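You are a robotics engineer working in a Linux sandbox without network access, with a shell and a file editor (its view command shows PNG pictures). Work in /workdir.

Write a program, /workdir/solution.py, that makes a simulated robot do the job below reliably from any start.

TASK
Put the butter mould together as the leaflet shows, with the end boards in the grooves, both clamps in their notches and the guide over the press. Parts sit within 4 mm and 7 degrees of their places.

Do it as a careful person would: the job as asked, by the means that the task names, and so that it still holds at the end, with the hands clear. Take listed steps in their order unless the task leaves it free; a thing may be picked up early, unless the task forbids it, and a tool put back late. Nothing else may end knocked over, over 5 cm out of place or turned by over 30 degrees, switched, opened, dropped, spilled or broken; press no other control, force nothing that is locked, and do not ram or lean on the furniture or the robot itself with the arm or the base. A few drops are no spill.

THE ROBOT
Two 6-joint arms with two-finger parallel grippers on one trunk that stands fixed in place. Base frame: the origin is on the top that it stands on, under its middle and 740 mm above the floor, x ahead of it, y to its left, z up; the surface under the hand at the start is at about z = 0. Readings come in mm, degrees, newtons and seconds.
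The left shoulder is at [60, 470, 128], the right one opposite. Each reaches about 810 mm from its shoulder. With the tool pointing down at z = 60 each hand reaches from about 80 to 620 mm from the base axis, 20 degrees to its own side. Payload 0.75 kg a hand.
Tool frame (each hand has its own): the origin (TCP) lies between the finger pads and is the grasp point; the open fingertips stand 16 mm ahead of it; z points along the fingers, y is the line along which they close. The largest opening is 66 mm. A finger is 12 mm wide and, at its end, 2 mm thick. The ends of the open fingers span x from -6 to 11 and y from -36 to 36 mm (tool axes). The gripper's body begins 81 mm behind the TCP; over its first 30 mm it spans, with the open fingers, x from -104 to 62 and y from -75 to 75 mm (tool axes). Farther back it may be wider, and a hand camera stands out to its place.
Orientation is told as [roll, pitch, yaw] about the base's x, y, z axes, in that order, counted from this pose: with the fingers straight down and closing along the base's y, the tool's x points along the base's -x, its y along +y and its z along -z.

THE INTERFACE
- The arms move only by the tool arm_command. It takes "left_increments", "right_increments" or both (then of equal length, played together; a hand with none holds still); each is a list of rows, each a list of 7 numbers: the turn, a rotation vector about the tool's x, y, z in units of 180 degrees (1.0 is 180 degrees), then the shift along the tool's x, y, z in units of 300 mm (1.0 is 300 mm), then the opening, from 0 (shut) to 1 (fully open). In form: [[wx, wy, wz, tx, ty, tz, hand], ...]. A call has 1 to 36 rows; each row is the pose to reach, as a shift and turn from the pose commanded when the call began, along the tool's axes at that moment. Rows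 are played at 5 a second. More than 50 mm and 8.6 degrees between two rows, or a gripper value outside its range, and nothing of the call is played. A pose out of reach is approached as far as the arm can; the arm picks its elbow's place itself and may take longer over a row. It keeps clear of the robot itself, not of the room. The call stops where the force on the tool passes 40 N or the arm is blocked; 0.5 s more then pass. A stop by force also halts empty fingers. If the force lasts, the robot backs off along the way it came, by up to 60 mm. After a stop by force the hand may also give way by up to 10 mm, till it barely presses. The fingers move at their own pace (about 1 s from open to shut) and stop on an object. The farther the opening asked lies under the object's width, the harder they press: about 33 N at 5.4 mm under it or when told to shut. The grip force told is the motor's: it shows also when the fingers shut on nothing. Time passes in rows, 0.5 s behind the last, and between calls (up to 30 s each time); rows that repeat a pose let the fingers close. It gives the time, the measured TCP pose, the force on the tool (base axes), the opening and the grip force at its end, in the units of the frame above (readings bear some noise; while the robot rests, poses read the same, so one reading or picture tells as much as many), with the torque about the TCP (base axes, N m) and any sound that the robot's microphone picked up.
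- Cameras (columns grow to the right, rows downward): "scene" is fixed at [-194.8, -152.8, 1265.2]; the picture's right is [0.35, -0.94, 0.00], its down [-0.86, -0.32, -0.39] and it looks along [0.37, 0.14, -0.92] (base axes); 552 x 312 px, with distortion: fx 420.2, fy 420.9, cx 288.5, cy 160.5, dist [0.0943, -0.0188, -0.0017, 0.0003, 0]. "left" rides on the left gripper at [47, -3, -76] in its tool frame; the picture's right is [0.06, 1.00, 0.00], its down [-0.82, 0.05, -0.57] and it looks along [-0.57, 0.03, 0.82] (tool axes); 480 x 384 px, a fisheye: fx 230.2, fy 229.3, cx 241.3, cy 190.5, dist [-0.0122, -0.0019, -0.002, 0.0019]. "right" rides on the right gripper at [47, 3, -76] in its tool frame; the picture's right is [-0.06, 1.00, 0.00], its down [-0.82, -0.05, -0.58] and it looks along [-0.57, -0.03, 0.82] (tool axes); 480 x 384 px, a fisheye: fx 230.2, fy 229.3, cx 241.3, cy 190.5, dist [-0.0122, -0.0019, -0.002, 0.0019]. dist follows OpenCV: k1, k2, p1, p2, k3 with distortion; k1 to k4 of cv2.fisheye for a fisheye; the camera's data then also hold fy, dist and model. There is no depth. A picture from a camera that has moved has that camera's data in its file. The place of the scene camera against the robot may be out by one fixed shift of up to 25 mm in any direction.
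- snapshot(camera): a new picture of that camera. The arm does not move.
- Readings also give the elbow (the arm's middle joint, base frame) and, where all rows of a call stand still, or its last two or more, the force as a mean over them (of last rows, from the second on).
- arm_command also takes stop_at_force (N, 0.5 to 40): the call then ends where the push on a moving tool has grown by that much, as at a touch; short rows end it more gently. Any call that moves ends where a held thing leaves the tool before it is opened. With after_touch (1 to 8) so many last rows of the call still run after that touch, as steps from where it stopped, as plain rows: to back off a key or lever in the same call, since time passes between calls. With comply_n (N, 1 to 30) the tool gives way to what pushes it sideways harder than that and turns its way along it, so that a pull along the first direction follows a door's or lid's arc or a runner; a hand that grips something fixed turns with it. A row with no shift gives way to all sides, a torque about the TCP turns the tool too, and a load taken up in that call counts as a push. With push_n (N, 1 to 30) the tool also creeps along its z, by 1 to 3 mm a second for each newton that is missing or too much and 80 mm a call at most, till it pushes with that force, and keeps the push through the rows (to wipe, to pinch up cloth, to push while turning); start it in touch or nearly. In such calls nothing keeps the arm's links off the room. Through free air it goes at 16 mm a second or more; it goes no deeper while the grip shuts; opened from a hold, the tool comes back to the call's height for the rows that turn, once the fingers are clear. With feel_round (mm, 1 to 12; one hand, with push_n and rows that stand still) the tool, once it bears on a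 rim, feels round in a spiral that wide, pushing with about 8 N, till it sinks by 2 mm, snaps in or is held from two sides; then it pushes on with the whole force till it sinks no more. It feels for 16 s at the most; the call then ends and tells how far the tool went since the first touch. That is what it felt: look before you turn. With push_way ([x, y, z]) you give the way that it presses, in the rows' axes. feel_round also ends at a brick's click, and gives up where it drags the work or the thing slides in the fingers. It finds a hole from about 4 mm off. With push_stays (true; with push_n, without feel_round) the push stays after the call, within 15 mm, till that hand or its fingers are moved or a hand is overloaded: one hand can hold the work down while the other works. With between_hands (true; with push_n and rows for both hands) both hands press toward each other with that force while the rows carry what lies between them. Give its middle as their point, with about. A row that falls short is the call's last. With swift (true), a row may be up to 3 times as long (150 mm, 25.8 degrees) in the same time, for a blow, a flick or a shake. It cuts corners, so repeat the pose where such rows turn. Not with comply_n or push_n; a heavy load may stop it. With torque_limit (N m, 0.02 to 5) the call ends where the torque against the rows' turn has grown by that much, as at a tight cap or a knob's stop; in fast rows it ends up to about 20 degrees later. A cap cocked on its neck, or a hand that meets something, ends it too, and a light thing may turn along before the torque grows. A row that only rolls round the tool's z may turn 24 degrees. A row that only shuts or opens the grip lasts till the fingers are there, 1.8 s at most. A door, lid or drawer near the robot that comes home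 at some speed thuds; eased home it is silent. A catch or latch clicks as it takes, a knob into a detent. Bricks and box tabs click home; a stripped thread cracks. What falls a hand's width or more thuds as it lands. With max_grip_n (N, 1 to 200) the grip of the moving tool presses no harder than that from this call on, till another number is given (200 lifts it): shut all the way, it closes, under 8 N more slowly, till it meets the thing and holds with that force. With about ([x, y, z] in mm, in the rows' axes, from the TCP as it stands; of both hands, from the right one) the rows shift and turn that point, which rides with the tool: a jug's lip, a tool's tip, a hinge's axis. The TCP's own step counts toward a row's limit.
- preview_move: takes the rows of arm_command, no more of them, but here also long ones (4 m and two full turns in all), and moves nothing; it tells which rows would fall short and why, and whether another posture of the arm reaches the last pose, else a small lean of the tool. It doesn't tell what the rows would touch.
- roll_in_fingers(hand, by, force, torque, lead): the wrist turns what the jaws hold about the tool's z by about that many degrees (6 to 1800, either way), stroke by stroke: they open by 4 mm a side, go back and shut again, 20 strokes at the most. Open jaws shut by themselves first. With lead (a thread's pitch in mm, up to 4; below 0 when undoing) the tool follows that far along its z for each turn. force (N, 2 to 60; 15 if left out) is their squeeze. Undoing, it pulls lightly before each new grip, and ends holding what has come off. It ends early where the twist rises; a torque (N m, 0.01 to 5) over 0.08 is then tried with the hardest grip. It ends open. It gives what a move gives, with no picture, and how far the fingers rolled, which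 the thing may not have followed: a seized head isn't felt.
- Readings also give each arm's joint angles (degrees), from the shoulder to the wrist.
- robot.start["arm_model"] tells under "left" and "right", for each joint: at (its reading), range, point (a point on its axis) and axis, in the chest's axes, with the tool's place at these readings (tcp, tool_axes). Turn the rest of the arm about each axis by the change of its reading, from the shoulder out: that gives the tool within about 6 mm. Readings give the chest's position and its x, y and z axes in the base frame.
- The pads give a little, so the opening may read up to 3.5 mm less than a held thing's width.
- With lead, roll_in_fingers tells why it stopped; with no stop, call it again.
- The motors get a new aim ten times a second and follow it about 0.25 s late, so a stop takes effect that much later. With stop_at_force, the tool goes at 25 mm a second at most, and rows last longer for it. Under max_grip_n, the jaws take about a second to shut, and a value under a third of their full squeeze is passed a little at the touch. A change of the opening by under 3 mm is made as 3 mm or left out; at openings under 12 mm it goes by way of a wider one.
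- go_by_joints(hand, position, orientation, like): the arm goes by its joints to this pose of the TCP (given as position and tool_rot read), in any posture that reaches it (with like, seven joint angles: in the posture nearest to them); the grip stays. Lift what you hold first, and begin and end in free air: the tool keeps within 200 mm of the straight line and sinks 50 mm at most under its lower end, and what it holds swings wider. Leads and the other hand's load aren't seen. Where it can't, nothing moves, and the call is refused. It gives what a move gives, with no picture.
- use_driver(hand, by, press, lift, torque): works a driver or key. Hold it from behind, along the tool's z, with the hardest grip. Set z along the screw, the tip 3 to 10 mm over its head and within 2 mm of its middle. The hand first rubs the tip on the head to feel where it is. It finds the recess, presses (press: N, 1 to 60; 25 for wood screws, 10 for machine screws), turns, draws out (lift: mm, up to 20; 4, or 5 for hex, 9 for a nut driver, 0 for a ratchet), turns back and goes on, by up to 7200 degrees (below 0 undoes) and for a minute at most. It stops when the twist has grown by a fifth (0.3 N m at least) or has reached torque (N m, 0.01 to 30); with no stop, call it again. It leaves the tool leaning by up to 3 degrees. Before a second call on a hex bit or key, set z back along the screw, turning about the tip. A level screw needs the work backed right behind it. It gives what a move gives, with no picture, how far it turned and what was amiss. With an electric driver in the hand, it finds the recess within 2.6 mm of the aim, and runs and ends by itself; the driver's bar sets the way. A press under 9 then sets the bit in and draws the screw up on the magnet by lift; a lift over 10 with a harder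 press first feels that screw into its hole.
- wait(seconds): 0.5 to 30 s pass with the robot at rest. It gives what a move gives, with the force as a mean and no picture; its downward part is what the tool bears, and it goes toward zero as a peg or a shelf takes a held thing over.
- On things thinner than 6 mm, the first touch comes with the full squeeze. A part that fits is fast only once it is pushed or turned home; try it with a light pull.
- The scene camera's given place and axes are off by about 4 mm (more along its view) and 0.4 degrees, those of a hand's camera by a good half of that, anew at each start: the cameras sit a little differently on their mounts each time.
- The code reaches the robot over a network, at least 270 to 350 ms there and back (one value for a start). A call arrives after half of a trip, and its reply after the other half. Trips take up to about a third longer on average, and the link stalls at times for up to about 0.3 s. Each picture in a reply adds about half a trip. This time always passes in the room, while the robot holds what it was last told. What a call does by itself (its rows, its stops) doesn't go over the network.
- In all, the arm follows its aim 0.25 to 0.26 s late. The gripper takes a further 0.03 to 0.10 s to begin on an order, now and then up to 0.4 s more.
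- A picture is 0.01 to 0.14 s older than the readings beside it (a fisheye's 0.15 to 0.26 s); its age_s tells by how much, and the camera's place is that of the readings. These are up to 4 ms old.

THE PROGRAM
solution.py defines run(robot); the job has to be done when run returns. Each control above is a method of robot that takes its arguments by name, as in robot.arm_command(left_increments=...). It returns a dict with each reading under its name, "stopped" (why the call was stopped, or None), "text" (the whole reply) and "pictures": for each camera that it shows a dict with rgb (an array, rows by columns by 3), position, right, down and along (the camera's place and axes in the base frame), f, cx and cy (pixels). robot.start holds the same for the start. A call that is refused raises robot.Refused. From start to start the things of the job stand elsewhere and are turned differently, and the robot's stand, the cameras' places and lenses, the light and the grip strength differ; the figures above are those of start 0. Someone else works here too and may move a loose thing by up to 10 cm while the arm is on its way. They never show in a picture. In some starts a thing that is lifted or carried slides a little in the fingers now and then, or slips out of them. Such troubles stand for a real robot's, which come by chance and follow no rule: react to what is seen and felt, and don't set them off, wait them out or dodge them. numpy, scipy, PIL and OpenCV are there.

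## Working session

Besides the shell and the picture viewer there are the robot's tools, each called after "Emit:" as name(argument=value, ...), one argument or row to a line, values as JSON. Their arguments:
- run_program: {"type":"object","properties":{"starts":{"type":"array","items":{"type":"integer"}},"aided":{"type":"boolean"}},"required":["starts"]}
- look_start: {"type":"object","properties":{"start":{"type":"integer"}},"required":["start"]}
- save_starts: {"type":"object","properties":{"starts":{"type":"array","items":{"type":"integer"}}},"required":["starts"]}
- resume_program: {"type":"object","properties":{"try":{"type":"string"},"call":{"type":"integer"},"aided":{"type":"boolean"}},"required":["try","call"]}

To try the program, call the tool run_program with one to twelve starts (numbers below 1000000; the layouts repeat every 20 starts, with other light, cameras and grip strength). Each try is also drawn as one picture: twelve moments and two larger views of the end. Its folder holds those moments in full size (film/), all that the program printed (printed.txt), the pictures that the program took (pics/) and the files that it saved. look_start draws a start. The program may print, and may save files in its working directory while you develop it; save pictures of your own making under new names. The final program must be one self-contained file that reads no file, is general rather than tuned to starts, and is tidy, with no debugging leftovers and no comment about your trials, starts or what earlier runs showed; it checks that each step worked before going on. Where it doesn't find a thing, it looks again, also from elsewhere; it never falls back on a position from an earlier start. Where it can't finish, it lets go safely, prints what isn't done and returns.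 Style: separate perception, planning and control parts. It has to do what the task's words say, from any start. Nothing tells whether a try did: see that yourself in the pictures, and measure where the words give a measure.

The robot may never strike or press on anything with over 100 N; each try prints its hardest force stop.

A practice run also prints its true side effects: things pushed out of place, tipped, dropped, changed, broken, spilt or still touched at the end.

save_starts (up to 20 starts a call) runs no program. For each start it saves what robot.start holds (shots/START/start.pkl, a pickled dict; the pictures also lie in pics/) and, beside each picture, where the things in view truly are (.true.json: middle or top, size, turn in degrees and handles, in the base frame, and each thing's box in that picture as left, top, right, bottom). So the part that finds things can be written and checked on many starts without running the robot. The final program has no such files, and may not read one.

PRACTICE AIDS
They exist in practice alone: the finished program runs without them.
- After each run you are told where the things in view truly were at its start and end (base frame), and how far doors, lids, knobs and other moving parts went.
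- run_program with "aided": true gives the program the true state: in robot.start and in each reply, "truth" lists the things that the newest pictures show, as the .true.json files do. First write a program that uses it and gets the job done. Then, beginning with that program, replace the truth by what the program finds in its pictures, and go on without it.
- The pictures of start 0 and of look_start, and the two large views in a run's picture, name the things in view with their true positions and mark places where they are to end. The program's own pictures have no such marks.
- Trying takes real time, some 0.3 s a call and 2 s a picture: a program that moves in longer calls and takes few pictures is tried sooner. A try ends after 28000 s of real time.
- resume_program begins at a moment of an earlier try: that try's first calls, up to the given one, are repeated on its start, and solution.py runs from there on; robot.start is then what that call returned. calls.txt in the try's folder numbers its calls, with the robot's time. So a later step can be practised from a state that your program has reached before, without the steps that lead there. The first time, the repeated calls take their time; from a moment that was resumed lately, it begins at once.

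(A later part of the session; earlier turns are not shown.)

```bash
cd /workdir && cat src/p5_eyes.py
```

```text
# ======================================================================================
# Perception: finding the things by their colours and keeping track of them
# ======================================================================================

def ways_to_sit(kind):
    """Poses of a part in its seat's frame: first the right one, then riding on a rim, leaning, or turned over."""
    sizes = {"side": (90, 0, 9), "clamp": (SLOT_Y, CLAMP_LEG, 8), "guide": (SLOT_Y + 7, 0, 12)}
    span, level, rim = sizes.get(kind, (50, 0, 10))
    ways = [np.eye(4), shift(z=rim)]
    if kind in ("side", "clamp", "guide"):
        slant = math.degrees(rim / span / 2)
        ways += [shift(z=level + rim / 2) @ turn("y", angle) @ shift(z=-level) for angle in (-slant, slant)]
    if kind == "side":
        ways += [shift(z=6.0) @ turn("x", angle) @ shift(z=-4.5) for angle in (-17, 17)] + [turn("z", 180)]
    if kind == "end":
        ways += [shift(x, 0, 39) @ turn("y", 90) @ pose(-SHAPES[kind].middle) for x in (-4, 0, 4)]
    if kind == "guide":
        ways.append(shift(z=GUIDE_LEG + SHAPES[kind].high[2]) @ turn("x", 180))
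    return ways


class Stain:
    """Where a picture shows the colour of a kind of thing, though the known bodies would show another."""

    WOODS = [MATERIALS.index(material) for material in ("wood", "pale", "dark")]

    def __init__(self, camera, bodies, kind):
        self.camera, self.bodies, self.step = camera, bodies, 2 if camera.fisheye else 1
        seen = tones(camera.rgb[::self.step, ::self.step])
        self.rays = camera.rays(self.step * np.indices(seen.shape[:2])[::-1].reshape(2, -1).T)
        self.depth, _, self.expected = cast(bodies, camera.frame[:3, 3], self.rays)
        self.usable = camera.usable[::self.step, ::self.step] > 0
        self.own = FELT if kind == "mat" else SHAPES[kind].material[0]
        seen, spots = seen.reshape(-1, 3), camera.frame[:3, 3] + self.depth[:, None] * self.rays
        mat = next((body.frame for body in bodies if body.kind == "mat"), shift(*MAT_AREA.mean(0)) @ shift(x=-50.0))
        table = self.usable.ravel() & (self.expected == TABLE) & (apply(inverse(mat), spots)[:, 0] < LEAFLET_X - 20)
        if table.sum() > 300:                      # the lit part of the table tells the light's strength and cast
            errors = seen[table] - PALETTE[TABLE]
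            seen = seen - np.median(errors[errors[:, 0] >= np.median(errors[:, 0])], axis=0)
        self.evidence, self.most = self._evidence(seen), self._evidence(np.tile(PALETTE[self.own], (len(seen), 1)))
        self.image = cv2.resize(self.evidence, camera.usable.shape[::-1], interpolation=cv2.INTER_LINEAR)

    @staticmethod
    def _misfit(seen, material):
        """How unlike a material the tones are, allowing for shade."""
        error, vivid = seen - PALETTE[material], np.abs(PALETTE[material] - PALETTE[TABLE])
        wooden = np.asarray(material)[..., None] < FELT
        shade = np.clip(error[:, :1], -0.7, 0.0) * np.where(wooden, Outline.SHADOW, (1, 0, 0))
        allowed = [0.3, 0.03, 0.045] + [0.0, 0.25, 0.25] * vivid + 0.15 * np.abs(shade)
        return np.minimum((((error - shade) / allowed) ** 2).sum(1) + (shade[:, 0] / 0.7) ** 2, 10.0)

    def _evidence(self, seen):
        """For every pixel: how much likelier it shows the thing than what is expected there, from -1 to 1."""
        rivals = [self._misfit(seen, self.expected)]
        rivals += [self._misfit(seen, wood) + 3.0 for wood in self.WOODS if wood != self.own]
        least = -1.0 if self.own in self.WOODS else -0.15       # much of the mat's felt is covered
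        evidence = np.clip((np.min(rivals, axis=0) - self._misfit(seen, self.own)) / 4, least, 1)
        evidence = evidence.reshape(self.usable.shape) * self.usable
        return cv2.GaussianBlur(evidence.astype(np.float32), (0, 0), 0.8)

    def explained(self, body):
        """How much of the colour a body there would explain; and as a share, less what shows round the body."""
        depth = cast([body], self.camera.frame[:3, 3], self.rays)[0]
        own = (depth < cast([], self.camera.frame[:3, 3], self.rays)[0]).reshape(self.usable.shape)
        wide, near = (cv2.dilate(own.astype(np.uint8), np.ones((size, size), np.uint8)) for size in (9, 5))
        front = (depth < self.depth).reshape(own.shape) & own
        amount, most = float(self.evidence[front].sum()), max(self.most[front].sum(), 0.4 * own.sum(), 1.0)
        ring = np.maximum(self.evidence[(wide > near) & self.usable], 0.0)
        return amount, amount / most - ring.sum() / max(len(ring), 1)


def likely_places(stain, kind, area):
    """For each way a thing may rest, the few frames in an area at which most of its colour shows."""
    shape, camera = SHAPES[kind], stain.camera
    step = 12.0 if kind == "mat" else 6.0
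    spots = np.stack(np.meshgrid(*(np.arange(low, high + step, step) for low, high in area.T), [0.0]), -1)[:, :, 0]
    spots[..., 2] = cv2.medianBlur(np.rint(heights_under(stain.bodies, spots)).astype(np.uint8), 9)
    spots = spots.reshape(-1, 3)
    for mat in (body for body in stain.bodies if body.kind == "mat"):
        near = cv2.dilate(stain.image, np.ones((31, 31) if camera.fisheye else (9, 9), np.uint8))
        near = camera.sample(camera.project(spots + (0, 0, 12))[None], near)[0] > 0.3
        spots = spots[near & (apply(inverse(mat.frame), spots)[:, 0] < LEAFLET_X)]
    skin = shape.skin[np.random.default_rng(0).permutation(len(shape.skin))[:400 if kind == "mat" else 70]]
    size, sights, places = shape.high - shape.low, unit(spots - camera.frame[:3, 3]), []
    for number, rest in enumerate(resting_poses(kind) if len(spots) else ()):
        period = 180 if kind != "side" and abs(rest[2, 2]) > 0.99 else 360
        yaws = np.arange(-24, 25, 3) if kind == "mat" else np.arange(0, period, 10)
        turned = [turn("z", yaw) @ rest for yaw in yaws]
        shares = np.array([camera.sample(camera.project(spots[:, None] + apply(frame, skin)), stain.image).mean(1)
                           for frame in turned])
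        areas = np.array([np.abs(sights @ frame[:3, :3]) @ (size.prod() / size) for frame in turned])
        scores = shares * (shares > 0.1) * areas ** (1.0 if kind == "mat" else 0.5)
        for _ in range(3 if number else 4):
            way, spot = np.unravel_index(scores.argmax(), scores.shape)
            if scores[way, spot] > 0:
                places.append(pose(spots[spot]) @ turned[way])
            apart = np.linalg.norm(spots - spots[spot], axis=1)
            same = np.outer(np.abs(wrap(yaws - yaws[way], period)) < 25, apart < 20)
            scores *= np.where(apart < 50, 0.8, 1.0) * ~same
    return places


def ways_to_rest(bodies, kind, frame):
    """A frame itself, unless the thing would be deep in another; and lowered and tilted onto what lies under it."""
    shape = SHAPES[kind]
    points, middle = apply(frame, shape.skin), apply(frame, shape.middle)
    slopes = np.column_stack([np.ones(len(points)), (points - middle)[:, :2]])
    room = points[:, 2] - heights_under(bodies, points)
    rise, along_x, along_y = linprog((1, 0, 0), -slopes, room, bounds=[(None, None), (-0.6, 0.6), (-0.6, 0.6)]).x
    settled = nudged(frame, np.array([0, 0, rise, math.atan(along_y), -math.atan(along_x), 0]), middle)
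    if max(distance(frame, settled)) < 3.0:
        return [frame]
    return [frame, settled] if np.mean(room < -4.0) < 0.25 else [settled]


def places_on_mould(bodies, base, kind, seats):
    """Frames from which to look for a part that has fallen into one of these seats, or onto the base or the mould."""
    places = [seat @ way for seat in seats for way in ways_to_sit(kind)]
    for rest, yaw, aside in itertools.product(resting_poses(kind)[:2], range(0, 180, 15), range(-48, 49, 16)):
        frame = base @ turn("z", yaw) @ shift(y=aside) @ rest
        points = apply(frame, SHAPES[kind].skin)
        places.append(shift(z=np.percentile(heights_under(bodies, points) - points[:, 2], 99)) @ frame)
    return places


def plausibility(body, others):
    """How readily a pose is believed: things mostly stand upright, and they neither hover nor sink in."""
    points = apply(body.frame, body.shape.skin)
    room = points[:, 2] - heights_under(others, points)
    sunk = -np.percentile(room[points[:, 2] < points[:, 2].min() + 1.5], 75)
    usual = np.interp(lean(body.frame), (10, 30, 130, 140), (1.0, 0.78, 0.78, 0.62))
    return usual * np.interp(max(sunk, room.min()), (2.0, 5.0), (1.0, 0.4))


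def find_lens(camera, told_lens):
    """A hand camera's true pose in the tool's frame, from where the open fingers show in its picture."""
    camera.frame, fingers = told_lens, Body("fingers", np.eye(4))
    for roots in finger_points(FULL_OPENING, FINGER.skin[np.abs(FINGER.skin[:, 2] + 44) < 8]):
        camera.hide(roots, 12)
    fit = Fit(camera, told_lens[:3, 3], [fingers], block_diag(spread(2.2, 0.15), spread(0.02, 0.005)), [fingers])
    return camera.frame if fit.quality("fingers") > 0.5 else told_lens


@dataclass(frozen=True)
class Sighting:
    """A place where a thing might be."""

    merit: float
    share: float                                   # of its edge points that were found
    cover: float                                   # how well its colour shows there
    frame: np.ndarray
    belief: tuple                                  # what would then be believed


def best_of(sightings, count):
    return sorted(sightings, key=lambda each: -each.merit)[:count]


class Eyes:
    """Takes pictures and keeps the belief in step with them."""

    MATCHED = 0.55                                 # the share of edge points that confirms a place
    SURE = 0.8                                     # with this share no other place is looked for
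    PRESENT = 0.4                                  # with less a thing isn't there
    FOUND = 0.27                                   # the least product of this share and the cover of its colour
    WRONG_COLOUR = -0.45                           # with less cover the edges are those of another thing
    SURPRISE = 2.5                                 # the merit by which a less likely story has to be better
    ENOUGH = 25                                    # so many edge points must show to judge by

    def __init__(self, robot, belief):
        self.robot, self.belief = robot, belief
        self.firm = set()                          # things confirmed by a hand's camera
        self.seated = {}                           # for each filled seat: the part in it
        self.match = {}                            # for each thing: the share of its edges in the last fit
        self.stood = {}                            # for a thing that went missing: where it last was upright
        self.mistaken = []                         # (name, middle) of sightings that a near look didn't bear out
        self.last_told = {}                        # for each hand: its pose at the last picture

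    def group(self, name):
        """The things that move with this one."""
        if name == "mat":
            held = [part for part, _ in self.belief.held.values()]
            return [name] + [body.name for body in self.belief.others(name, *held)]
        mould = ["base", *self.seated.values()]
        return mould if name in mould else [name]

    def snapshot(self, name):
        return Camera(name, self.robot.snapshot(camera=name)["pictures"][name])

    def scene_picture(self, joints):
        """A new picture of the scene camera, without what the arms cover at these readings."""
        camera = self.snapshot("scene")
        self.belief.aim(camera)
        for side in SIDES:
            for points in arm_hulls(side, joints[side]):
                if apply(inverse(camera.frame), points)[:, 2].min() > 0:
                    camera.hide(points, 2)
        return camera

    def hand_picture(self, side, told_tool, opening):
        """A new picture of a hand at rest with these readings."""
        camera = self.snapshot(side)
        camera.told = told_tool
        self.prepare(camera, opening)
        self.belief.aim(camera)
        return camera

    def prepare(self, camera, opening):
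        """Leave out the hand's own fingers, and allow for the way it has come since its last picture."""
        mount = self.belief.mounts[camera.name]
        camera.frame, camera.jaws = mount.lens, (mount.lens, opening)
        for corners, _ in FINGER_PIECES:
            lines = np.linspace(corners[:, None], corners[None], 7).reshape(-1, 3)
            for points in finger_points(opening, lines):
                camera.hide(points, 4)
        mm, degrees = distance(self.last_told.get(camera.name, camera.told), camera.told)
        self.belief.fade(camera.name, 0.93 * math.exp(-mm / 150 - degrees / 60))
        self.last_told[camera.name] = camera.told

    def find_mat(self, camera):
        """Search a picture for the mat, with the boards in its racks."""
        belief, saved = self.belief, self.belief.save()

        def attempt(frame):
            belief.put("mat", frame, spread(0.1, 0.02))
            for kind, racks in (("side", SIDE_RACKS), ("end", END_RACKS)):
                for number, rack in enumerate(racks, 1):
                    belief.put(f"{kind} {number}", frame @ rack, spread((1.0, 0.4, 0.2), (0.2, 0.05, 0.3)))
            belief.loosen(list(belief.bodies), spread((16.0, 16.0, 0.1), (0.02, 0.02, 2.0)))
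            fit = belief.observe(camera, list(belief.bodies))
            merit, share = fit.quality(*belief.bodies), fit.quality("mat")
            sighting = Sighting(merit, share, 1.0, belief["mat"].frame, belief.save())
            belief.restore(saved)
            belief.aim(camera)
            return sighting

        belief.aim(camera)
        sightings = [attempt(frame) for frame in likely_places(Stain(camera, [], "mat"), "mat", MAT_AREA)]
        for count in (2, 2, 1):
            sightings = [attempt(each.frame) for each in best_of(sightings, count)]
        if not sightings or sightings[0].share < self.PRESENT:
            return False
        belief.restore(sightings[0].belief)
        self.firm = set(belief.bodies)
        return True

    def take_stock(self, camera):
        """See in a picture of the scene whether the mat has been shifted, and which loose parts have gone."""
        moves = [self.doubt_at_rest("mat", mm, mm / 4) for mm in (0.1, 8.0, 35.0)]
        self._follow(camera, self.group("mat"), moves, self.PRESENT)
        for body in self.belief.others("mat", *self.group("base")):
            verdict = self._follow(camera, [body.name], [self.doubt_at_rest(body.name, 1.5, 1.5)], self.PRESENT)
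            if not verdict.get(body.name, True) and self.match[body.name] < self.PRESENT:
                self.lose(body.name)

    def find(self, camera, name, around=None, radius=130.0):
        """Search a picture for a thing, everywhere or round a point. If it isn't found nothing changes."""
        belief, kind, group = self.belief, kind_of(name), self.group(name)
< truncated lines 259-274 >
...re, cover, belief[name].frame, belief.save())
            belief.restore(saved)
            belief.aim(camera)
            return sighting

        frames = [way for frame in likely_places(stain, kind, area) for way in ways_to_rest(others, kind, frame)]
        sightings = [attempt(frame) for frame in (*frames, *self.free_seats(kind).values())]
        if name in belief.bodies:
            sightings.append(attempt(belief[name].frame, self.ENOUGH))
        sightings += [attempt(each.frame) for each in best_of(sightings, 3) if each.share < 0.9]
        sightings = [each for each in sightings if each.share > self.MATCHED and each.share * each.cover > self.FOUND]
        for middle in (middle for other, middle in self.mistaken if other == name and not camera.fisheye):
            sightings = [each for each in sightings if math.dist(apply(each.frame, SHAPES[kind].middle), middle) > 25]
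        if sightings:
            self._adopt(name, best_of(sightings, 1)[0], saved)
        return bool(sightings)

    def find_on_mould(self, camera, name):
        """Wood hardly shows on wood: search a near picture of the mould for a fallen part by its edges."""
        belief, kind, mould = self.belief, kind_of(name), self.group("base")
        belief.aim(camera)
        saved, others = belief.save(), belief.others(name)
        stain, bare = Stain(camera, others, kind), agreement(camera, [belief[part] for part in mould], others)

        def attempt(frame, doubt=spread((4.0, 4.0, 2.0), (3.0, 3.0, 5.0))):
            belief.attach(name, frame, "base", doubt)
            share = belief.observe(camera, [name]).quality(name)
            merit = agreement(camera, [belief[part] for part in (name, *mould)], belief.others()) - bare
            sighting = Sighting(merit, share, stain.explained(belief[name])[1], belief[name].frame, belief.save())
            belief.restore(saved)
            belief.aim(camera)
            return sighting

        seats = list(self.free_seats(kind).values())
        frames = places_on_mould(others, belief["base"].frame, kind, seats)
        sightings = [attempt(frame) for frame in frames if stain.explained(Body(name, frame))[1] > -0.35]
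        for count in (8, 4, 2):
            best = best_of([each for each in sightings if each.cover > -0.15], count)
            sightings += [attempt(each.frame @ turn("z", angle)) for each in best for angle in (0, 180)]
        sightings = [each for each in sightings if each.merit > 15 and each.share > self.MATCHED and each.cover > -0.15]
        sightings += [each for each in (attempt(seat, self._play(name, seat)) for seat in seats) if each.merit > 8]
        if sightings:
            self._adopt(name, best_of(sightings, 1)[0], saved)
        return bool(sightings)

    def free_seats(self, kind):
        """The free seats for a kind of part, with their frames, if that kind is the next to go in."""
        free = [seat for seat in SEATS if seat not in self.seated]
        seats = [seat for seat in free if kind_of(seat) == kind == kind_of(free[0])]
        return {seat: self.belief["base"].frame @ SEATS[seat] for seat in seats}

    def lies_in_seat(self, name):
        """Whether a loose part has slid right into a free seat; if so, it counts as seated."""
        for (seat, frame), half in itertools.product(self.free_seats(kind_of(name)).items(), half_turns(kind_of(name))):
            if max(distance(frame @ half, self.belief[name].frame)) < 3.0:
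                self.seat(name, seat, frame @ half)
                return True
        return False

    def _adopt(self, name, sighting, before):
        """Believe a sighting from now on."""
        belief, group = self.belief, self.group(name)
        self.match[name] = sighting.share
        self._note_standing(name)
        belief.restore(sighting.belief)
        belief.loosen(group, self.doubt_at_rest(name, 2.0, 2.0))
        self.firm -= set(group)
        if len(group) == 1:
            self._choose_symmetry(belief[name], before[0].get(name))

    def sees(self, name, verdict):
        """Whether what track() has told confirms a thing; a seated part is confirmed with the mould."""
        return self.shows_mould(verdict) if name in self.seated.values() else bool(verdict.get(name))

    def make_sure(self, camera, name, verdict, sure=SURE):
        """Whether a thing is where a near picture has just been searched for it; unless it fits well, try anew."""
        seen, group = self.sees(name, verdict), self.group(name)
        if seen and (self.match.get(name, 0.0) > sure or len(group) > 1):
            return True
        body, others = self.belief[group[0]], self.belief.others(*group)
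        if self.find(camera, body.name, body.middle, 45.0):
            return True
        on_wood = heights_under(others, body.middle[None])[0] > MAT_TOP + SLOT_FLOOR - 2
        return seen and (on_wood or Stain(camera, others, body.kind).explained(body)[1] > self.WRONG_COLOUR)

    def _note_standing(self, name):
        if name in self.belief.bodies and lean(self.belief[name].frame) < 30:
            self.stood[name] = self.belief[name].middle

    def _choose_symmetry(self, body, before):
        """Of the frames in which a part looks the same, keep the one nearest to its earlier frame.

        An end board even looks the same both ways up; when it falls over, its foot stays nearer to where it stood.
        """
        if body.kind == "end" and body.name in self.stood:
            if body.frame[:3, 2] @ (unit((body.middle - self.stood[body.name]) * (1, 1, 0)) + (0, 0, 1)) < 0:
                body.frame = body.frame @ pose(body.shape.middle) @ turn("y", 180) @ pose(-body.shape.middle)
        if before is not None:
            frames = [body.frame @ half for half in half_turns(body.kind)]
            body.frame = min(frames, key=lambda frame: distance(before, frame)[1])

    def doubt_at_rest(self, name, mm, degrees):
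        """A thing that stands or lies flat on a level surface can only slide and turn; otherwise it may also lean."""
        body = self.belief[name]
        if len(self.group(name)) == 1:
            points = apply(body.frame, body.shape.skin)
            feet = points[points[:, 2] < points[:, 2].min() + 8.0][::2]
            around = feet[:, None] + [(-6, -6, 0), (-6, 6, 0), (6, -6, 0), (6, 6, 0)]
            floor = heights_under(self.belief.others(name), around)
            level = np.ptp(floor) <= 2.0 and abs(feet[:, 2].min() - floor.mean()) <= 4.0
            if not level or abs(wrap(lean(body.frame), 90)) > 3.0:
                return spread((mm, mm, 0.5 * mm), (0.7 * degrees, 0.7 * degrees, degrees))
        return spread((mm, mm, 0.06 * mm), (0.03 * degrees, 0.03 * degrees, degrees))

    def track(self, camera, wanted=None):
        """Update the belief from a hand's picture, above all about a wanted thing and about what is held.

        Returns, for each thing that should show well in it, whether it is where it is believed to be.
        """
        belief = self.belief
        belief.aim(camera)
        held = belief.held.get(camera.name, [None])[0]
        for body in belief.others("mat", *self.seated.values()):
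            belief.loosen(self.group(body.name), spread((0.1, 0.1, 0.02), (0.01, 0.01, 0.06)))
        self._confine(0.85)
        shown = {body.name: Outline(camera, body, belief.others(), 60).count for body in belief.others(held)}
        names = [name for name in shown if shown[name] >= 6]
        target = [name for name in self.group(wanted) if name in names]
        verdict = self._anchor(camera, [name for name in names if name in self.firm and name not in target])
        if held:
            verdict.update(self._follow(camera, [held], self._slides(camera, held)))
        if target:
            moves = [self.doubt_at_rest(self.group(wanted)[0], mm, 0.7 * mm) for mm in (0.3, 3.0, 10.0)]
            verdict.update(self._follow(camera, target, moves))
        for name in names:
            if name not in self.firm and name not in target and shown[name] >= 40:
                verdict.update(self._follow(camera, [name], [self.doubt_at_rest(name, 1.5, 1.5)]))
        belief.aim(camera)
        return verdict

    def shows_mould(self, verdict):
        """Whether what track() has told agrees with the believed place of the mould."""
        return np.mean([verdict[name] for name in self.group("base") if name in verdict] or [1.0]) > 0.3

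    def _slides(self, camera, name):
        """How a held thing may have moved in the fingers: hardly, by a slide, or by a turn about their tips."""
        tool = camera.frame @ inverse(self.belief.mounts[camera.name].lens)
        roll = 2.0 if kind_of(name) in ("press", "guide") else 0.1
        link = lever(self.belief[name].middle - apply(tool, (3.0, 0.0, FINGERTIP - 6.0)))
        moves = (((0.3, 0.05, 0.3), (roll / 4, 0.3, 0.05)),
                 ((3.5, 0.2, 5.0), (roll, 4.0, roll)),
                 ((2.0, 0.2, 2.0), (roll, 10.0, roll)))
        return [link @ spread(mm, degrees, tool) @ link.T for mm, degrees in moves]

    def _judge(self, fit, names):
        return {name: fit.quality(name) > self.MATCHED for name in names if fit.shown[name] >= self.ENOUGH}

    def _anchor(self, camera, names):
        """Fix the camera by the things that are known well, leaving out those that don't match."""
        belief, saved = self.belief, self.belief.save()
        if not names:
            return {}
        fit = belief.observe(camera, names)
        verdict = self._judge(fit, names)
        if all(verdict.values()):
            return verdict
        best = (0.0, saved)
        good = [name for name in names if verdict.get(name, True)]
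        for subset, widened in ((good, False), (names, True), (["mat"], True)):
            belief.restore(saved)
            if widened:
                belief.unsettle(camera.name, spread(6.0, 2.5))
            if subset and set(subset) <= set(names):
                fit = belief.observe(camera, subset)
                if fit.quality(*subset) > self.MATCHED and fit.merit - self.SURPRISE * widened > best[0]:
                    best = (fit.merit - self.SURPRISE * widened, belief.save())
                    verdict.update(self._judge(fit, subset))
        belief.restore(best[1])
        return verdict

    def _follow(self, camera, names, moves, least=MATCHED):
        """Fit things that may have moved together, under each allowance for that, and keep the best fit."""
        belief, saved, fits = self.belief, self.belief.save(), []
        for rank, move in enumerate(moves):
            if rank < 2 or max(fit.quality(*names) for _, fit, _ in fits) < self.SURE:
                belief.loosen(self.group(names[0]), move)
                fit = belief.observe(camera, names)
                fits.append((fit.merit - self.SURPRISE * rank, fit, belief.save()))
                belief.restore(saved)
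        _, fit, fitted = max(fits, key=lambda each: each[0])
        self.match[names[0]] = fit.quality(*names)
        if sum(fit.shown.values()) < self.ENOUGH:
            return {}
        if fit.quality(*names) < least:
            return {name: False for name in names}
        belief.restore(fitted)
        if camera.fisheye and sum(fit.shown.values()) > 2 * self.ENOUGH:
            self.firm.update(names)
        return {names[0]: True, **self._judge(fit, names)}

    def examine(self, camera, seat):
        """Try in a picture each way in which the part of a seat may sit.

        Returns the merit of each, and the best share of edges found; None if the part doesn't show.
        """
        belief, saved, fits = self.belief, self.belief.save(), []
        name, place = self.seated[seat], self.belief["base"].frame @ SEATS[seat]
        belief.loosen(self.group("base"), self.doubt_at_rest("base", 0.5, 0.3))
        loosened = belief.save()
        for number, way in enumerate(ways_to_sit(kind_of(seat))):
            doubt = spread((1.2, 1.2, 0.8), (2.5, 0.8, 1.0), place) if number else 2 * self._play(name, place)
            belief.attach(name, place @ way, "base", doubt)
            fits.append(belief.observe(camera, [name]))
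            belief.restore(loosened)
        belief.restore(saved)
        belief.aim(camera)
        if fits[0].shown[name] < self.ENOUGH:
            return None
        return np.array([fit.merit for fit in fits]), max(fit.quality(name) for fit in fits)

    # ---- what the hands do to the things

    def grab(self, side, name, tool, hold):
        """The fingers have shut on a thing, drawing it to their middle."""
        belief = self.belief
        grip = inverse(tool) @ belief[name].frame
        belief.held[side] = (name, inverse(belief.mounts[side].lens) @ shift(y=-(grip @ hold)[1, 3]) @ grip)
        roll = 1.5 if kind_of(name) in ("press", "guide") else 0.4
        belief.put(name, belief[name].frame, spread((1.0, 0.8, 1.0), (roll, 1.0, 0.8), tool))
        self.mistaken = []

    def release(self, side, tool):
        """The fingers have let go of their thing, which stays about where it was."""
        belief = self.belief
        name, grip = belief.held.pop(side)
        belief.put(name, tool @ belief.mounts[side].lens @ grip, spread(2.0, 2.0))
        self.firm.discard(name)

    def lose(self, name):
        """A thing has slipped out of the fingers or left its seat, and may be anywhere."""
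        self.belief.held = {side: held for side, held in self.belief.held.items() if held[0] != name}
        self.firm.discard(name)
        self._note_standing(name)
        del self.belief.bodies[name]

    def seat(self, name, seat, frame):
        """A part has gone into its seat, and from now on moves with the mould."""
        self.belief.attach(name, frame, "base", self._play(name, frame))
        self.seated[seat] = name
        self.firm.add(name)

    def unseat(self, name):
        """From now on a part doesn't count as seated."""
        for seat in [seat for seat, part in self.seated.items() if part == name]:
            del self.seated[seat]

    def disturb(self):
        """Allow that a touch has shifted the mould, and the parts within their play."""
        self.belief.loosen(self.group("base"), spread((1.0, 1.0, 0.05), (0.03, 0.03, 0.6)))
        self._confine(0.6)

    @staticmethod
    def _play(name, frame):
        """How far a part can move in its seat."""
        loose = 2.5 if kind_of(name) in ("press", "guide") else 1.0
        return loose * spread((0.4, 0.45, 0.25), (0.6, 0.2, 0.35), frame)

    def _confine(self, kept):
        """Seated parts move within their play: keep only a share of what was seen of them."""
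        for seat, name in self.seated.items():
            place = self.belief["base"].frame @ SEATS[seat]
            if place[:3, 0] @ self.belief[name].frame[:3, 0] < 0:
                place = place @ turn("z", 180)
            self.belief.attach(name, place, "base", self._play(name, place), kept)
```

Emit:
run_program(
  starts=[144,145,146,147,148,149,150,151,152,156,158,162],
  aided=false,
)

```text
start 144: the program ran to its end; ended at 680 s after 321 calls; force stops 0; side effects: none; picture: runs/025_start144/film.png
truly, at the start (base frame, mm): butter mould base middle [196.0, 52.0, 21.0], turned 150.0 degrees; long mould side middle [286.0, 186.0, 48.0], turned -180.0 degrees; mould end board middle [244.0, -149.0, 44.0], turned -90.0 degrees; mould clamp middle [494.0, -148.0, 30.0], turned -178.0 degrees; long mould side middle [285.0, 261.0, 48.0], turned 0.0 degrees; mould end board middle [244.0, -214.0, 44.0], turned -90.0 degrees; mould clamp middle [434.0, -170.0, 30.0], turned -3.0 degrees; butter press middle [451.0, 207.0, 61.0], turned -86.0 degrees; press guide middle [426.0, -1.0, 25.0], turned 159.0 degrees; butter mould board middle [342.0, 21.0, 12.0], turned -90.0 degrees; butter mould leaflet middle [634.0, -25.0, 133.0], turned -88.0 degrees
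truly, at the end (base frame, mm): butter mould base middle [269.0, 51.0, 23.0], turned 170.0 degrees; long mould side middle [277.0, 92.0, 63.0], turned 169.0 degrees; mould end board middle [210.0, 61.0, 68.0], turned -10.0 degrees; mould clamp middle [194.0, 65.0, 91.0], turned 169.0 degrees; long mould side middle [261.0, 10.0, 63.0], turned -10.0 degrees; mould end board middle [328.0, 40.0, 68.0], turned -11.0 degrees; mould clamp middle [344.0, 37.0, 91.0], turned -11.0 degrees; butter press middle [270.0, 51.0, 85.0], turned -11.0 degrees; press guide middle [269.0, 52.0, 102.0], turned 170.0 degrees
The mould is put together.

start 145: the program ran to its end; ended at 1268 s after 520 calls; force stops 0; side effects: none; picture: runs/025_start145/film.png
truly, at the start (base frame, mm): butter mould base middle [198.0, -66.0, 22.0], turned 164.0 degrees; long mould side middle [262.0, 135.0, 48.0], turned -178.0 degrees; mould end board middle [230.0, -201.0, 44.0], turned -88.0 degrees; mould clamp middle [317.0, -327.0, 25.0], turned 175.0 degrees; long mould side middle [260.0, 210.0, 48.0], turned 2.0 degrees; mould end board middle [232.0, -266.0, 44.0], turned -88.0 degrees; mould clamp middle [397.0, -247.0, 30.0], turned 141.0 degrees; butter press middle [427.0, 161.0, 61.0], turned -84.0 degrees; press guide middle [417.0, 24.0, 25.0], turned -162.0 degrees; butter mould board middle [323.0, -28.0, 12.0], turned -88.0 degrees; butter mould leaflet middle [665.0, -30.0, 133.0], turned -103.0 degrees
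truly, at the end (base frame, mm): butter mould base middle [258.0, -52.0, 23.0], turned 154.0 degrees; long mould side middle [277.0, -15.0, 63.0], turned 154.0 degrees; mould end board middle [313.0, -79.0, 68.0], turned -25.0 degrees; mould clamp middle [328.0, -87.0, 91.0], turned 154.0 degrees; long mould side middle [241.0, -90.0, 63.0], turned -26.0 degrees; mould end board middle [204.0, -26.0, 68.0], turned 154.0 degrees; mould clamp middle [189.0, -20.0, 91.0], turned 154.0 degrees; butter press middle [260.0, -53.0, 85.0], turned -26.0 degrees; press guide middle [259.0, -53.0, 102.0], turned 154.0 degrees
Setback: the part in the seat side -y didn't sit right
Setback: the part in the seat side -y didn't sit right
Setback: the part in the seat side +y didn't sit right
The mould is put together.

start 146: the program ran to its end; ended at 737 s after 324 calls; force stops 0; side effects: none; picture: runs/025_start146/film.png
truly, at the start (base frame, mm): butter mould base middle [199.0, -48.0, 21.0], turned -176.0 degrees; long mould side middle [290.0, 160.0, 48.0], turned 180.0 degrees; mould end board middle [245.0, -175.0, 44.0], turned -90.0 degrees; mould clamp middle [253.0, -333.0, 19.0], turned 45.0 degrees; long mould side middle [290.0, 235.0, 48.0], turned 0.0 degrees; mould end board middle [245.0, -240.0, 44.0], turned -90.0 degrees; mould clamp middle [399.0, -264.0, 25.0], turned 120.0 degrees; butter press middle [330.0, 328.0, 50.0], turned 19.0 degrees; press guide middle [406.0, -62.0, 25.0], turned -140.0 degrees; butter mould board middle [345.0, -5.0, 12.0], turned -90.0 degrees; butter mould leaflet middle [657.0, 91.0, 133.0], turned -83.0 degrees
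truly, at the end (base frame, mm): butter mould base middle [262.0, -13.0, 23.0], turned 104.0 degrees; long mould side middle [303.0, -2.0, 63.0], turned 104.0 degrees; mould end board middle [276.0, -71.0, 68.0], turned -76.0 degrees; mould clamp middle [280.0, -88.0, 91.0], turned 104.0 degrees; long mould side middle [221.0, -23.0, 63.0], turned -76.0 degrees; mould end board middle [247.0, 46.0, 68.0], turned 104.0 degrees; mould clamp middle [243.0, 62.0, 91.0], turned -76.0 degrees; butter press middle [262.0, -13.0, 85.0], turned -76.0 degrees; press guide middle [261.0, -13.0, 102.0], turned 104.0 degrees
The mould is put together.

start 147: the program ran to its end; ended at 754 s after 337 calls; force stops 0; side effects: none; picture: runs/025_start147/film.png
truly, at the start (base frame, mm): butter mould base middle [198.0, 8.0, 23.0], turned -121.0 degrees; long mould side middle [290.0, 160.0, 48.0], turned 180.0 degrees; mould end board middle [245.0, -175.0, 44.0], turned -90.0 degrees; mould clamp middle [358.0, -307.0, 25.0], turned -27.0 degrees; long mould side middle [290.0, 235.0, 48.0], turned 0.0 degrees; mould end board middle [245.0, -240.0, 44.0], turned -90.0 degrees; mould clamp middle [487.0, -194.0, 30.0], turned 168.0 degrees; butter press middle [347.0, 320.0, 50.0], turned -3.0 degrees; press guide middle [431.0, -50.0, 25.0], turned 156.0 degrees; butter mould board middle [345.0, -5.0, 12.0], turned -90.0 degrees; butter mould leaflet middle [640.0, -1.0, 133.0], turned -91.0 degrees
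truly, at the end (base frame, mm): butter mould base middle [247.0, -10.0, 23.0], turned -91.0 degrees; long mould side middle [204.0, -9.0, 63.0], turned -91.0 degrees; mould end board middle [245.0, -71.0, 68.0], turned -91.0 degrees; mould clamp middle [247.0, 66.0, 91.0], turned 88.0 degrees; long mould side middle [288.0, -11.0, 63.0], turned 89.0 degrees; mould end board middle [247.0, 50.0, 68.0], turned 88.0 degrees; mould clamp middle [244.0, -87.0, 91.0], turned 89.0 degrees; butter press middle [246.0, -10.0, 85.0], turned -91.0 degrees; press guide middle [247.0, -10.0, 102.0], turned 89.0 degrees
The mould is put together.

start 148: the program ran to its end; ended at 693 s after 314 calls; force stops 0; side effects: none; picture: runs/025_start148/film.png
truly, at the start (base frame, mm): butter mould base middle [239.0, 3.0, 22.0], turned 9.0 degrees; long mould side middle [281.0, 161.0, 48.0], turned -178.0 degrees; mould end board middle [248.0, -175.0, 44.0], turned -88.0 degrees; mould clamp middle [393.0, -308.0, 25.0], turned -176.0 degrees; long mould side middle [278.0, 236.0, 48.0], turned 2.0 degrees; mould end board middle [251.0, -240.0, 44.0], turned -88.0 degrees; mould clamp middle [225.0, -327.0, 25.0], turned 154.0 degrees; butter press middle [258.0, 322.0, 56.0], turned 77.0 degrees; press guide middle [440.0, -19.0, 25.0], turned 149.0 degrees; butter mould board middle [342.0, -1.0, 12.0], turned -88.0 degrees; butter mould leaflet middle [651.0, 65.0, 133.0], turned -93.0 degrees
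truly, at the end (base frame, mm): butter mould base middle [264.0, 26.0, 22.0], turned -1.0 degrees; long mould side middle [264.0, 69.0, 62.0], turned 179.0 degrees; mould end board middle [203.0, 27.0, 66.0], turned -1.0 degrees; mould clamp middle [340.0, 26.0, 91.0], turned -1.0 degrees; long mould side middle [262.0, -15.0, 62.0], turned -1.0 degrees; mould end board middle [324.0, 25.0, 67.0], turned -1.0 degrees; mould clamp middle [186.0, 28.0, 89.0], turned -1.0 degrees; butter press middle [263.0, 26.0, 84.0], turned 179.0 degrees; press guide middle [262.0, 26.0, 101.0], turned 179.0 degrees
The mould is put together.

start 149: the program ran to its end; ended at 833 s after 363 calls; force stops 0; side effects: none; picture: runs/025_start149/film.png
truly, at the start (base frame, mm): butter mould base middle [201.0, -13.0, 21.0], turned -157.0 degrees; long mould side middle [294.0, 162.0, 48.0], turned 178.0 degrees; mould end board middle [239.0, -171.0, 44.0], turned -92.0 degrees; mould clamp middle [433.0, -121.0, 30.0], turned 62.0 degrees; long mould side middle [296.0, 237.0, 48.0], turned -2.0 degrees; mould end board middle [237.0, -236.0, 44.0], turned -92.0 degrees; mould clamp middle [248.0, -316.0, 25.0], turned -155.0 degrees; butter press middle [265.0, 322.0, 56.0], turned -104.0 degrees; press guide middle [435.0, 59.0, 25.0], turned -139.0 degrees; butter mould board middle [344.0, -4.0, 12.0], turned -92.0 degrees; butter mould leaflet middle [663.0, 55.0, 133.0], turned -91.0 degrees
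truly, at the end (base frame, mm): butter mould base middle [276.0, -15.0, 23.0], turned -167.0 degrees; long mould side middle [266.0, 25.0, 63.0], turned -167.0 degrees; mould end board middle [217.0, -29.0, 68.0], turned 13.0 degrees; mould clamp middle [351.0, 1.0, 91.0], turned -167.0 degrees; long mould side middle [285.0, -57.0, 63.0], turned 13.0 degrees; mould end board middle [334.0, -2.0, 68.0], turned -167.0 degrees; mould clamp middle [200.0, -32.0, 91.0], turned 13.0 degrees; butter press middle [275.0, -15.0, 85.0], turned -167.0 degrees; press guide middle [275.0, -16.0, 102.0], turned -167.0 degrees
Setback: the part in the seat side -y didn't sit right
The mould is put together.

start 150: the program ran to its end; ended at 763 s after 332 calls; force stops 0; side effects: none; picture: runs/025_start150/film.png
truly, at the start (base frame, mm): butter mould base middle [233.0, -15.0, 22.0], turned 22.0 degrees; long mould side middle [289.0, 154.0, 48.0], turned 178.0 degrees; mould end board middle [231.0, -179.0, 44.0], turned -92.0 degrees; mould clamp middle [304.0, -335.0, 7.0], turned -135.0 degrees; long mould side middle [292.0, 229.0, 48.0], turned -2.0 degrees; mould end board middle [229.0, -244.0, 44.0], turned -92.0 degrees; mould clamp middle [431.0, -304.0, 25.0], turned -144.0 degrees; butter press middle [455.0, 168.0, 61.0], turned -88.0 degrees; press guide middle [441.0, 56.0, 25.0], turned 78.0 degrees; butter mould board middle [338.0, -13.0, 12.0], turned -92.0 degrees; butter mould leaflet middle [650.0, 66.0, 133.0], turned -95.0 degrees
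truly, at the end (base frame, mm): butter mould base middle [269.0, -4.0, 23.0], turned 21.0 degrees; long mould side middle [253.0, 35.0, 63.0], turned -159.0 degrees; mould end board middle [213.0, -26.0, 68.0], turned 21.0 degrees; mould clamp middle [197.0, -31.0, 91.0], turned 21.0 degrees; long mould side middle [283.0, -44.0, 63.0], turned 21.0 degrees; mould end board middle [325.0, 17.0, 68.0], turned -159.0 degrees; mould clamp middle [340.0, 23.0, 91.0], turned -159.0 degrees; butter press middle [269.0, -4.0, 85.0], turned -159.0 degrees; press guide middle [269.0, -4.0, 102.0], turned 21.0 degrees
The mould is put together.

start 151: the program ran to its end; ended at 759 s after 340 calls; force stops 0; side effects: none; picture: runs/025_start151/film.png
truly, at the start (base frame, mm): butter mould base middle [195.0, -73.0, 21.0], turned -10.0 degrees; long mould side middle [294.0, 157.0, 48.0], turned 179.0 degrees; mould end board middle [242.0, -177.0, 44.0], turned -91.0 degrees; mould clamp middle [229.0, 57.0, 25.0], turned -108.0 degrees; long mould side middle [296.0, 232.0, 48.0], turned -1.0 degrees; mould end board middle [241.0, -242.0, 44.0], turned -91.0 degrees; mould clamp middle [462.0, -150.0, 30.0], turned -179.0 degrees; butter press middle [440.0, 177.0, 61.0], turned -81.0 degrees; press guide middle [396.0, -2.0, 25.0], turned -30.0 degrees; butter mould board middle [346.0, -9.0, 12.0], turned -91.0 degrees; butter mould leaflet middle [660.0, -20.0, 133.0], turned -101.0 degrees
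truly, at the end (base frame, mm): butter mould base middle [281.0, -57.0, 23.0], turned -20.0 degrees; long mould side middle [296.0, -18.0, 63.0], turned 159.0 degrees; mould end board middle [225.0, -37.0, 68.0], turned -21.0 degrees; mould clamp middle [209.0, -30.0, 91.0], turned 159.0 degrees; long mould side middle [266.0, -97.0, 63.0], turned -21.0 degrees; mould end board middle [338.0, -79.0, 68.0], turned -21.0 degrees; mould clamp middle [353.0, -84.0, 91.0], turned 159.0 degrees; butter press middle [282.0, -57.0, 85.0], turned -20.0 degrees; press guide middle [282.0, -58.0, 102.0], turned -21.0 degrees
The mould is put together.

start 152: the program ran to its end; ended at 730 s after 317 calls; force stops 0; side effects: none; picture: runs/025_start152/film.png
truly, at the start (base frame, mm): butter mould base middle [236.0, -74.0, 23.0], turned -78.0 degrees; long mould side middle [279.0, 111.0, 48.0], turned -178.0 degrees; mould end board middle [246.0, -226.0, 44.0], turned -88.0 degrees; mould clamp middle [365.0, -294.0, 25.0], turned 177.0 degrees; long mould side middle [276.0, 186.0, 48.0], turned 2.0 degrees; mould end board middle [248.0, -290.0, 44.0], turned -88.0 degrees; mould clamp middle [406.0, -288.0, 25.0], turned -177.0 degrees; butter press middle [427.0, 125.0, 61.0], turned 80.0 degrees; press guide middle [423.0, -23.0, 25.0], turned -107.0 degrees; butter mould board middle [340.0, -52.0, 12.0], turned -88.0 degrees; butter mould leaflet middle [652.0, -35.0, 133.0], turned -81.0 degrees
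truly, at the end (base frame, mm): butter mould base middle [235.0, -59.0, 23.0], turned -88.0 degrees; long mould side middle [193.0, -61.0, 63.0], turned -88.0 degrees; mould end board middle [236.0, -119.0, 68.0], turned -88.0 degrees; mould clamp middle [231.0, 17.0, 91.0], turned 92.0 degrees; long mould side middle [277.0, -58.0, 63.0], turned 92.0 degrees; mould end board middle [232.0, 1.0, 68.0], turned 92.0 degrees; mould clamp middle [237.0, -137.0, 91.0], turned 92.0 degrees; butter press middle [235.0, -58.0, 85.0], turned 92.0 degrees; press guide middle [235.0, -60.0, 102.0], turned -89.0 degrees
The mould is put together.

start 156: the program ran to its end; ended at 843 s after 359 calls; force stops 0; side effects: none; picture: runs/025_start156/film.png
truly, at the start (base frame, mm): butter mould base middle [244.0, 50.0, 23.0], turned 58.0 degrees; long mould side middle [282.0, 207.0, 48.0], turned 178.0 degrees; mould end board middle [228.0, -127.0, 44.0], turned -92.0 degrees; mould clamp middle [339.0, -244.0, 25.0], turned -143.0 degrees; long mould side middle [285.0, 282.0, 48.0], turned -2.0 degrees; mould end board middle [226.0, -192.0, 44.0], turned -92.0 degrees; mould clamp middle [223.0, -262.0, 14.0], turned 61.0 degrees; butter press middle [473.0, 329.0, 58.0], turned -157.0 degrees; press guide middle [408.0, 93.0, 25.0], turned 177.0 degrees; butter mould board middle [333.0, 40.0, 12.0], turned -92.0 degrees; butter mould leaflet middle [663.0, -6.0, 133.0], turned -100.0 degrees
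truly, at the end (base frame, mm): butter mould base middle [275.0, -3.0, 23.0], turned 19.0 degrees; long mould side middle [261.0, 37.0, 63.0], turned -161.0 degrees; mould end board middle [217.0, -23.0, 68.0], turned 19.0 degrees; mould clamp middle [348.0, 22.0, 91.0], turned -161.0 degrees; long mould side middle [288.0, -43.0, 63.0], turned 19.0 degrees; mould end board middle [332.0, 16.0, 68.0], turned -161.0 degrees; mould clamp middle [201.0, -27.0, 91.0], turned -161.0 degrees; butter press middle [275.0, -4.0, 85.0], turned -161.0 degrees; press guide middle [276.0, -3.0, 102.0], turned -161.0 degrees
The mould is put together.

start 158: the program ran to its end; ended at 671 s after 317 calls; force stops 0; side effects: none; picture: runs/025_start158/film.png
truly, at the start (base frame, mm): butter mould base middle [207.0, 116.0, 22.0], turned -172.0 degrees; long mould side middle [284.0, 250.0, 48.0], turned 175.0 degrees; mould end board middle [211.0, -80.0, 44.0], turned -95.0 degrees; mould clamp middle [306.0, -309.0, 19.0], turned 70.0 degrees; long mould side middle [290.0, 325.0, 48.0], turned -5.0 degrees; mould end board middle [205.0, -144.0, 44.0], turned -95.0 degrees; mould clamp middle [401.0, -176.0, 25.0], turned -21.0 degrees; butter press middle [450.0, 257.0, 61.0], turned -91.0 degrees; press guide middle [409.0, 74.0, 25.0], turned -9.0 degrees; butter mould board middle [325.0, 81.0, 12.0], turned -95.0 degrees; butter mould leaflet middle [626.0, -53.0, 133.0], turned -90.0 degrees
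truly, at the end (base frame, mm): butter mould base middle [241.0, 41.0, 22.0], turned 178.0 degrees; long mould side middle [241.0, 83.0, 62.0], turned 177.0 degrees; mould end board middle [180.0, 42.0, 66.0], turned -2.0 degrees; mould clamp middle [162.0, 44.0, 89.0], turned 178.0 degrees; long mould side middle [238.0, -2.0, 62.0], turned -2.0 degrees; mould end board middle [300.0, 37.0, 67.0], turned -2.0 degrees; mould clamp middle [316.0, 37.0, 91.0], turned -2.0 degrees; butter press middle [240.0, 40.0, 84.0], turned -2.0 degrees; press guide middle [239.0, 40.0, 101.0], turned -2.0 degrees; butter mould board middle [325.0, 81.0, 12.0], turned -95.0 degrees
The mould is put together.

start 162: the program ran to its end; ended at 719 s after 322 calls; force stops 0; side effects: none; picture: runs/025_start162/film.png
truly, at the start (base frame, mm): butter mould base middle [218.0, 3.0, 23.0], turned 35.0 degrees; long mould side middle [268.0, 161.0, 48.0], turned 174.0 degrees; mould end board middle [189.0, -167.0, 44.0], turned -96.0 degrees; mould clamp middle [289.0, -314.0, 19.0], turned 112.0 degrees; long mould side middle [275.0, 236.0, 48.0], turned -6.0 degrees; mould end board middle [183.0, -232.0, 44.0], turned -96.0 degrees; mould clamp middle [387.0, -306.0, 25.0], turned -13.0 degrees; butter press middle [416.0, 147.0, 61.0], turned 91.0 degrees; press guide middle [409.0, -15.0, 25.0], turned 167.0 degrees; butter mould board middle [306.0, -8.0, 12.0], turned -96.0 degrees; butter mould leaflet middle [648.0, -110.0, 133.0], turned -85.0 degrees
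truly, at the end (base frame, mm): butter mould base middle [238.0, -1.0, 23.0], turned 35.0 degrees; long mould side middle [214.0, 33.0, 63.0], turned -146.0 degrees; mould end board middle [189.0, -36.0, 68.0], turned 34.0 degrees; mould clamp middle [174.0, -45.0, 91.0], turned -146.0 degrees; long mould side middle [262.0, -36.0, 63.0], turned 34.0 degrees; mould end board middle [288.0, 32.0, 68.0], turned -145.0 degrees; mould clamp middle [301.0, 41.0, 91.0], turned -146.0 degrees; butter press middle [240.0, -1.0, 85.0], turned 35.0 degrees; press guide middle [239.0, -2.0, 102.0], turned -146.0 degrees
The mould is put together.
```

```bash
cd /workdir && md5sum solution.py && cat src/check.py && python3 src/check.py <<'E'
144 269 51 23 170  277 92 63 169  210 61 68 -10  194 65 91 169  261 10 63 -10  328 40 68 -11  344 37 91 -11  270 51 85 -11  269 52 102 170
145 258 -52 23 154  277 -15 63 154  313 -79 68 -25  328 -87 91 154  241 -90 63 -26  204 -26 68 154  189 -20 91 154  260 -53 85 -26  259 -53 102 154
146 262 -13 23 104  303 -2 63 104  276 -71 68 -76  280 -88 91 104  221 -23 63 -76  247 46 68 104  243 62 91 -76  262 -13 85 -76  261 -13 102 104
147 247 -10 23 -91  204 -9 63 -91  245 -71 68 -91  247 66 91 88  288 -11 63 89  247 50 68 88  244 -87 91 89  246 -10 85 -91  247 -10 102 89
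148 264 26 22 -1  264 69 62 179  203 27 66 -1  340 26 91 -1  262 -15 62 -1  324 25 67 -1  186 28 89 -1  263 26 84 179  262 26 101 179
149 276 -15 23 -167  266 25 63 -167  217 -29 68 13  351 1 91 -167  285 -57 63 13  334 -2 68 -167  200 -32 91 13  275 -15 85 -167  275 -16 102 -167
150 269 -4 23 21  253 35 63 -159  213 -26 68 21  197 -31 91 21  283 -44 63 21  325 17 68 -159  340 23 91 -159  269 -4 85 -159  269 -4 102 21
151 281 -57 23 -20  296 -18 63 159  225 -37 68 -21  209 -30 91 159  266 -97 63 -21  338 -79 68 -21  353 -84 91 159  282 -57 85 -20  282 -58 102 -21
152 235 -59 23 -88  193 -61 63 -88  236 -119 68 -88  231 17 91 92  277 -58 63 92  232 1 68 92  237 -137 91 92  235 -58 85 92  235 -60 102 -89
156 275 -3 23 19  261 37 63 -161  217 -23 68 19  348 22 91 -161  288 -43 63 19  332 16 68 -161  201 -27 91 -161  275 -4 85 -161  276 -3 102 -161
158 241 41 22 178  241 83 62 177  180 42 66 -2  162 44 89 178  238 -2 62 -2  300 37 67 -2  316 37 91 -2  240 40 84 -2  239 40 101 -2
162 238 -1 23 35  214 33 63 -146  189 -36 68 34  174 -45 91 -146  262 -36 63 34  288 32 68 -145  301 41 91 -146  240 -1 85 35  239 -2 102 -146
E
ls runs/025_start145 runs/025_start145/film; cat runs/025_start145/printed.txt; wc -l runs/025_start145/calls.txt; head -5 runs/025_start145/calls.txt
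```

```text
128dbeac9b01681feb7a79415dd22625  solution.py
"""Lines: start, then x y z yaw for base side end clamp side end clamp press guide (the order of the reply)."""
import sys, numpy as np
K = "base side end clamp side end clamp press guide".split()
G = dict(side=[(0, 42, 40), (0, -42, 40)], end=[(60, 0, 45), (-60, 0, 45)], clamp=[(77, 0, 68), (-77, 0, 68)], press=[(0, 0, 62)], guide=[(0, 0, 79)])
for line in sys.stdin:
    v = line.split()
    if not v: continue
    a = np.array(v[1:], float).reshape(9, 4); b = a[0]; c, s = np.cos(np.radians(b[3])), np.sin(np.radians(b[3]))
    worst, turn, used = (0, ""), 0, set()
    for k, p in zip(K[1:], a[1:]):
        d = p[:3] - b[:3]; d = np.array([c * d[0] + s * d[1], -s * d[0] + c * d[1], d[2]])
        e = [np.linalg.norm(d - g) for g in G[k]]; used.add((k, int(np.argmin(e))))
        worst = max(worst, (min(e), k)); turn = max(turn, abs((p[3] - b[3] + 90) % 180 - 90))
    print(v[0], f"worst {worst[0]:.1f} mm ({worst[1]}), turn {turn:.0f} deg,", "OK" if worst[0] < 4 and turn < 7 and len(used) == 8 else "FAILED")
144 worst 1.0 mm (clamp), turn 1 deg, OK
145 worst 2.2 mm (press), turn 1 deg, OK
146 worst 1.0 mm (guide), turn 0 deg, OK
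147 worst 1.7 mm (clamp), turn 1 deg, OK
148 worst 2.0 mm (guide), turn 0 deg, OK
149 worst 1.4 mm (guide), turn 0 deg, OK
150 worst 1.3 mm (side), turn 0 deg, OK
151 worst 1.6 mm (end), turn 1 deg, OK
152 worst 1.6 mm (clamp), turn 1 deg, OK
156 worst 1.6 mm (clamp), turn 0 deg, OK
158 worst 2.6 mm (clamp), turn 1 deg, OK
162 worst 2.2 mm (clamp), turn 1 deg, OK
runs/025_start145:
calls.txt
film
film.png
pics
printed.txt
solution.py

runs/025_start145/film:
00_0s.png
01_47s.png
02_97s.png
03_147s.png
04_248s.png
05_347s.png
06_506s.png
07_656s.png
08_772s.png
09_908s.png
10_1124s.png
11_1268s.png
Setback: the part in the seat side -y didn't sit right
Setback: the part in the seat side -y didn't sit right
Setback: the part in the seat side +y didn't sit right
The mould is put together.
520 runs/025_start145/calls.txt
1 6.2 s arm_command
2 10.2 s arm_command
3 10.6 s snapshot
4 11.1 s snapshot
5 34.5 s arm_command
```

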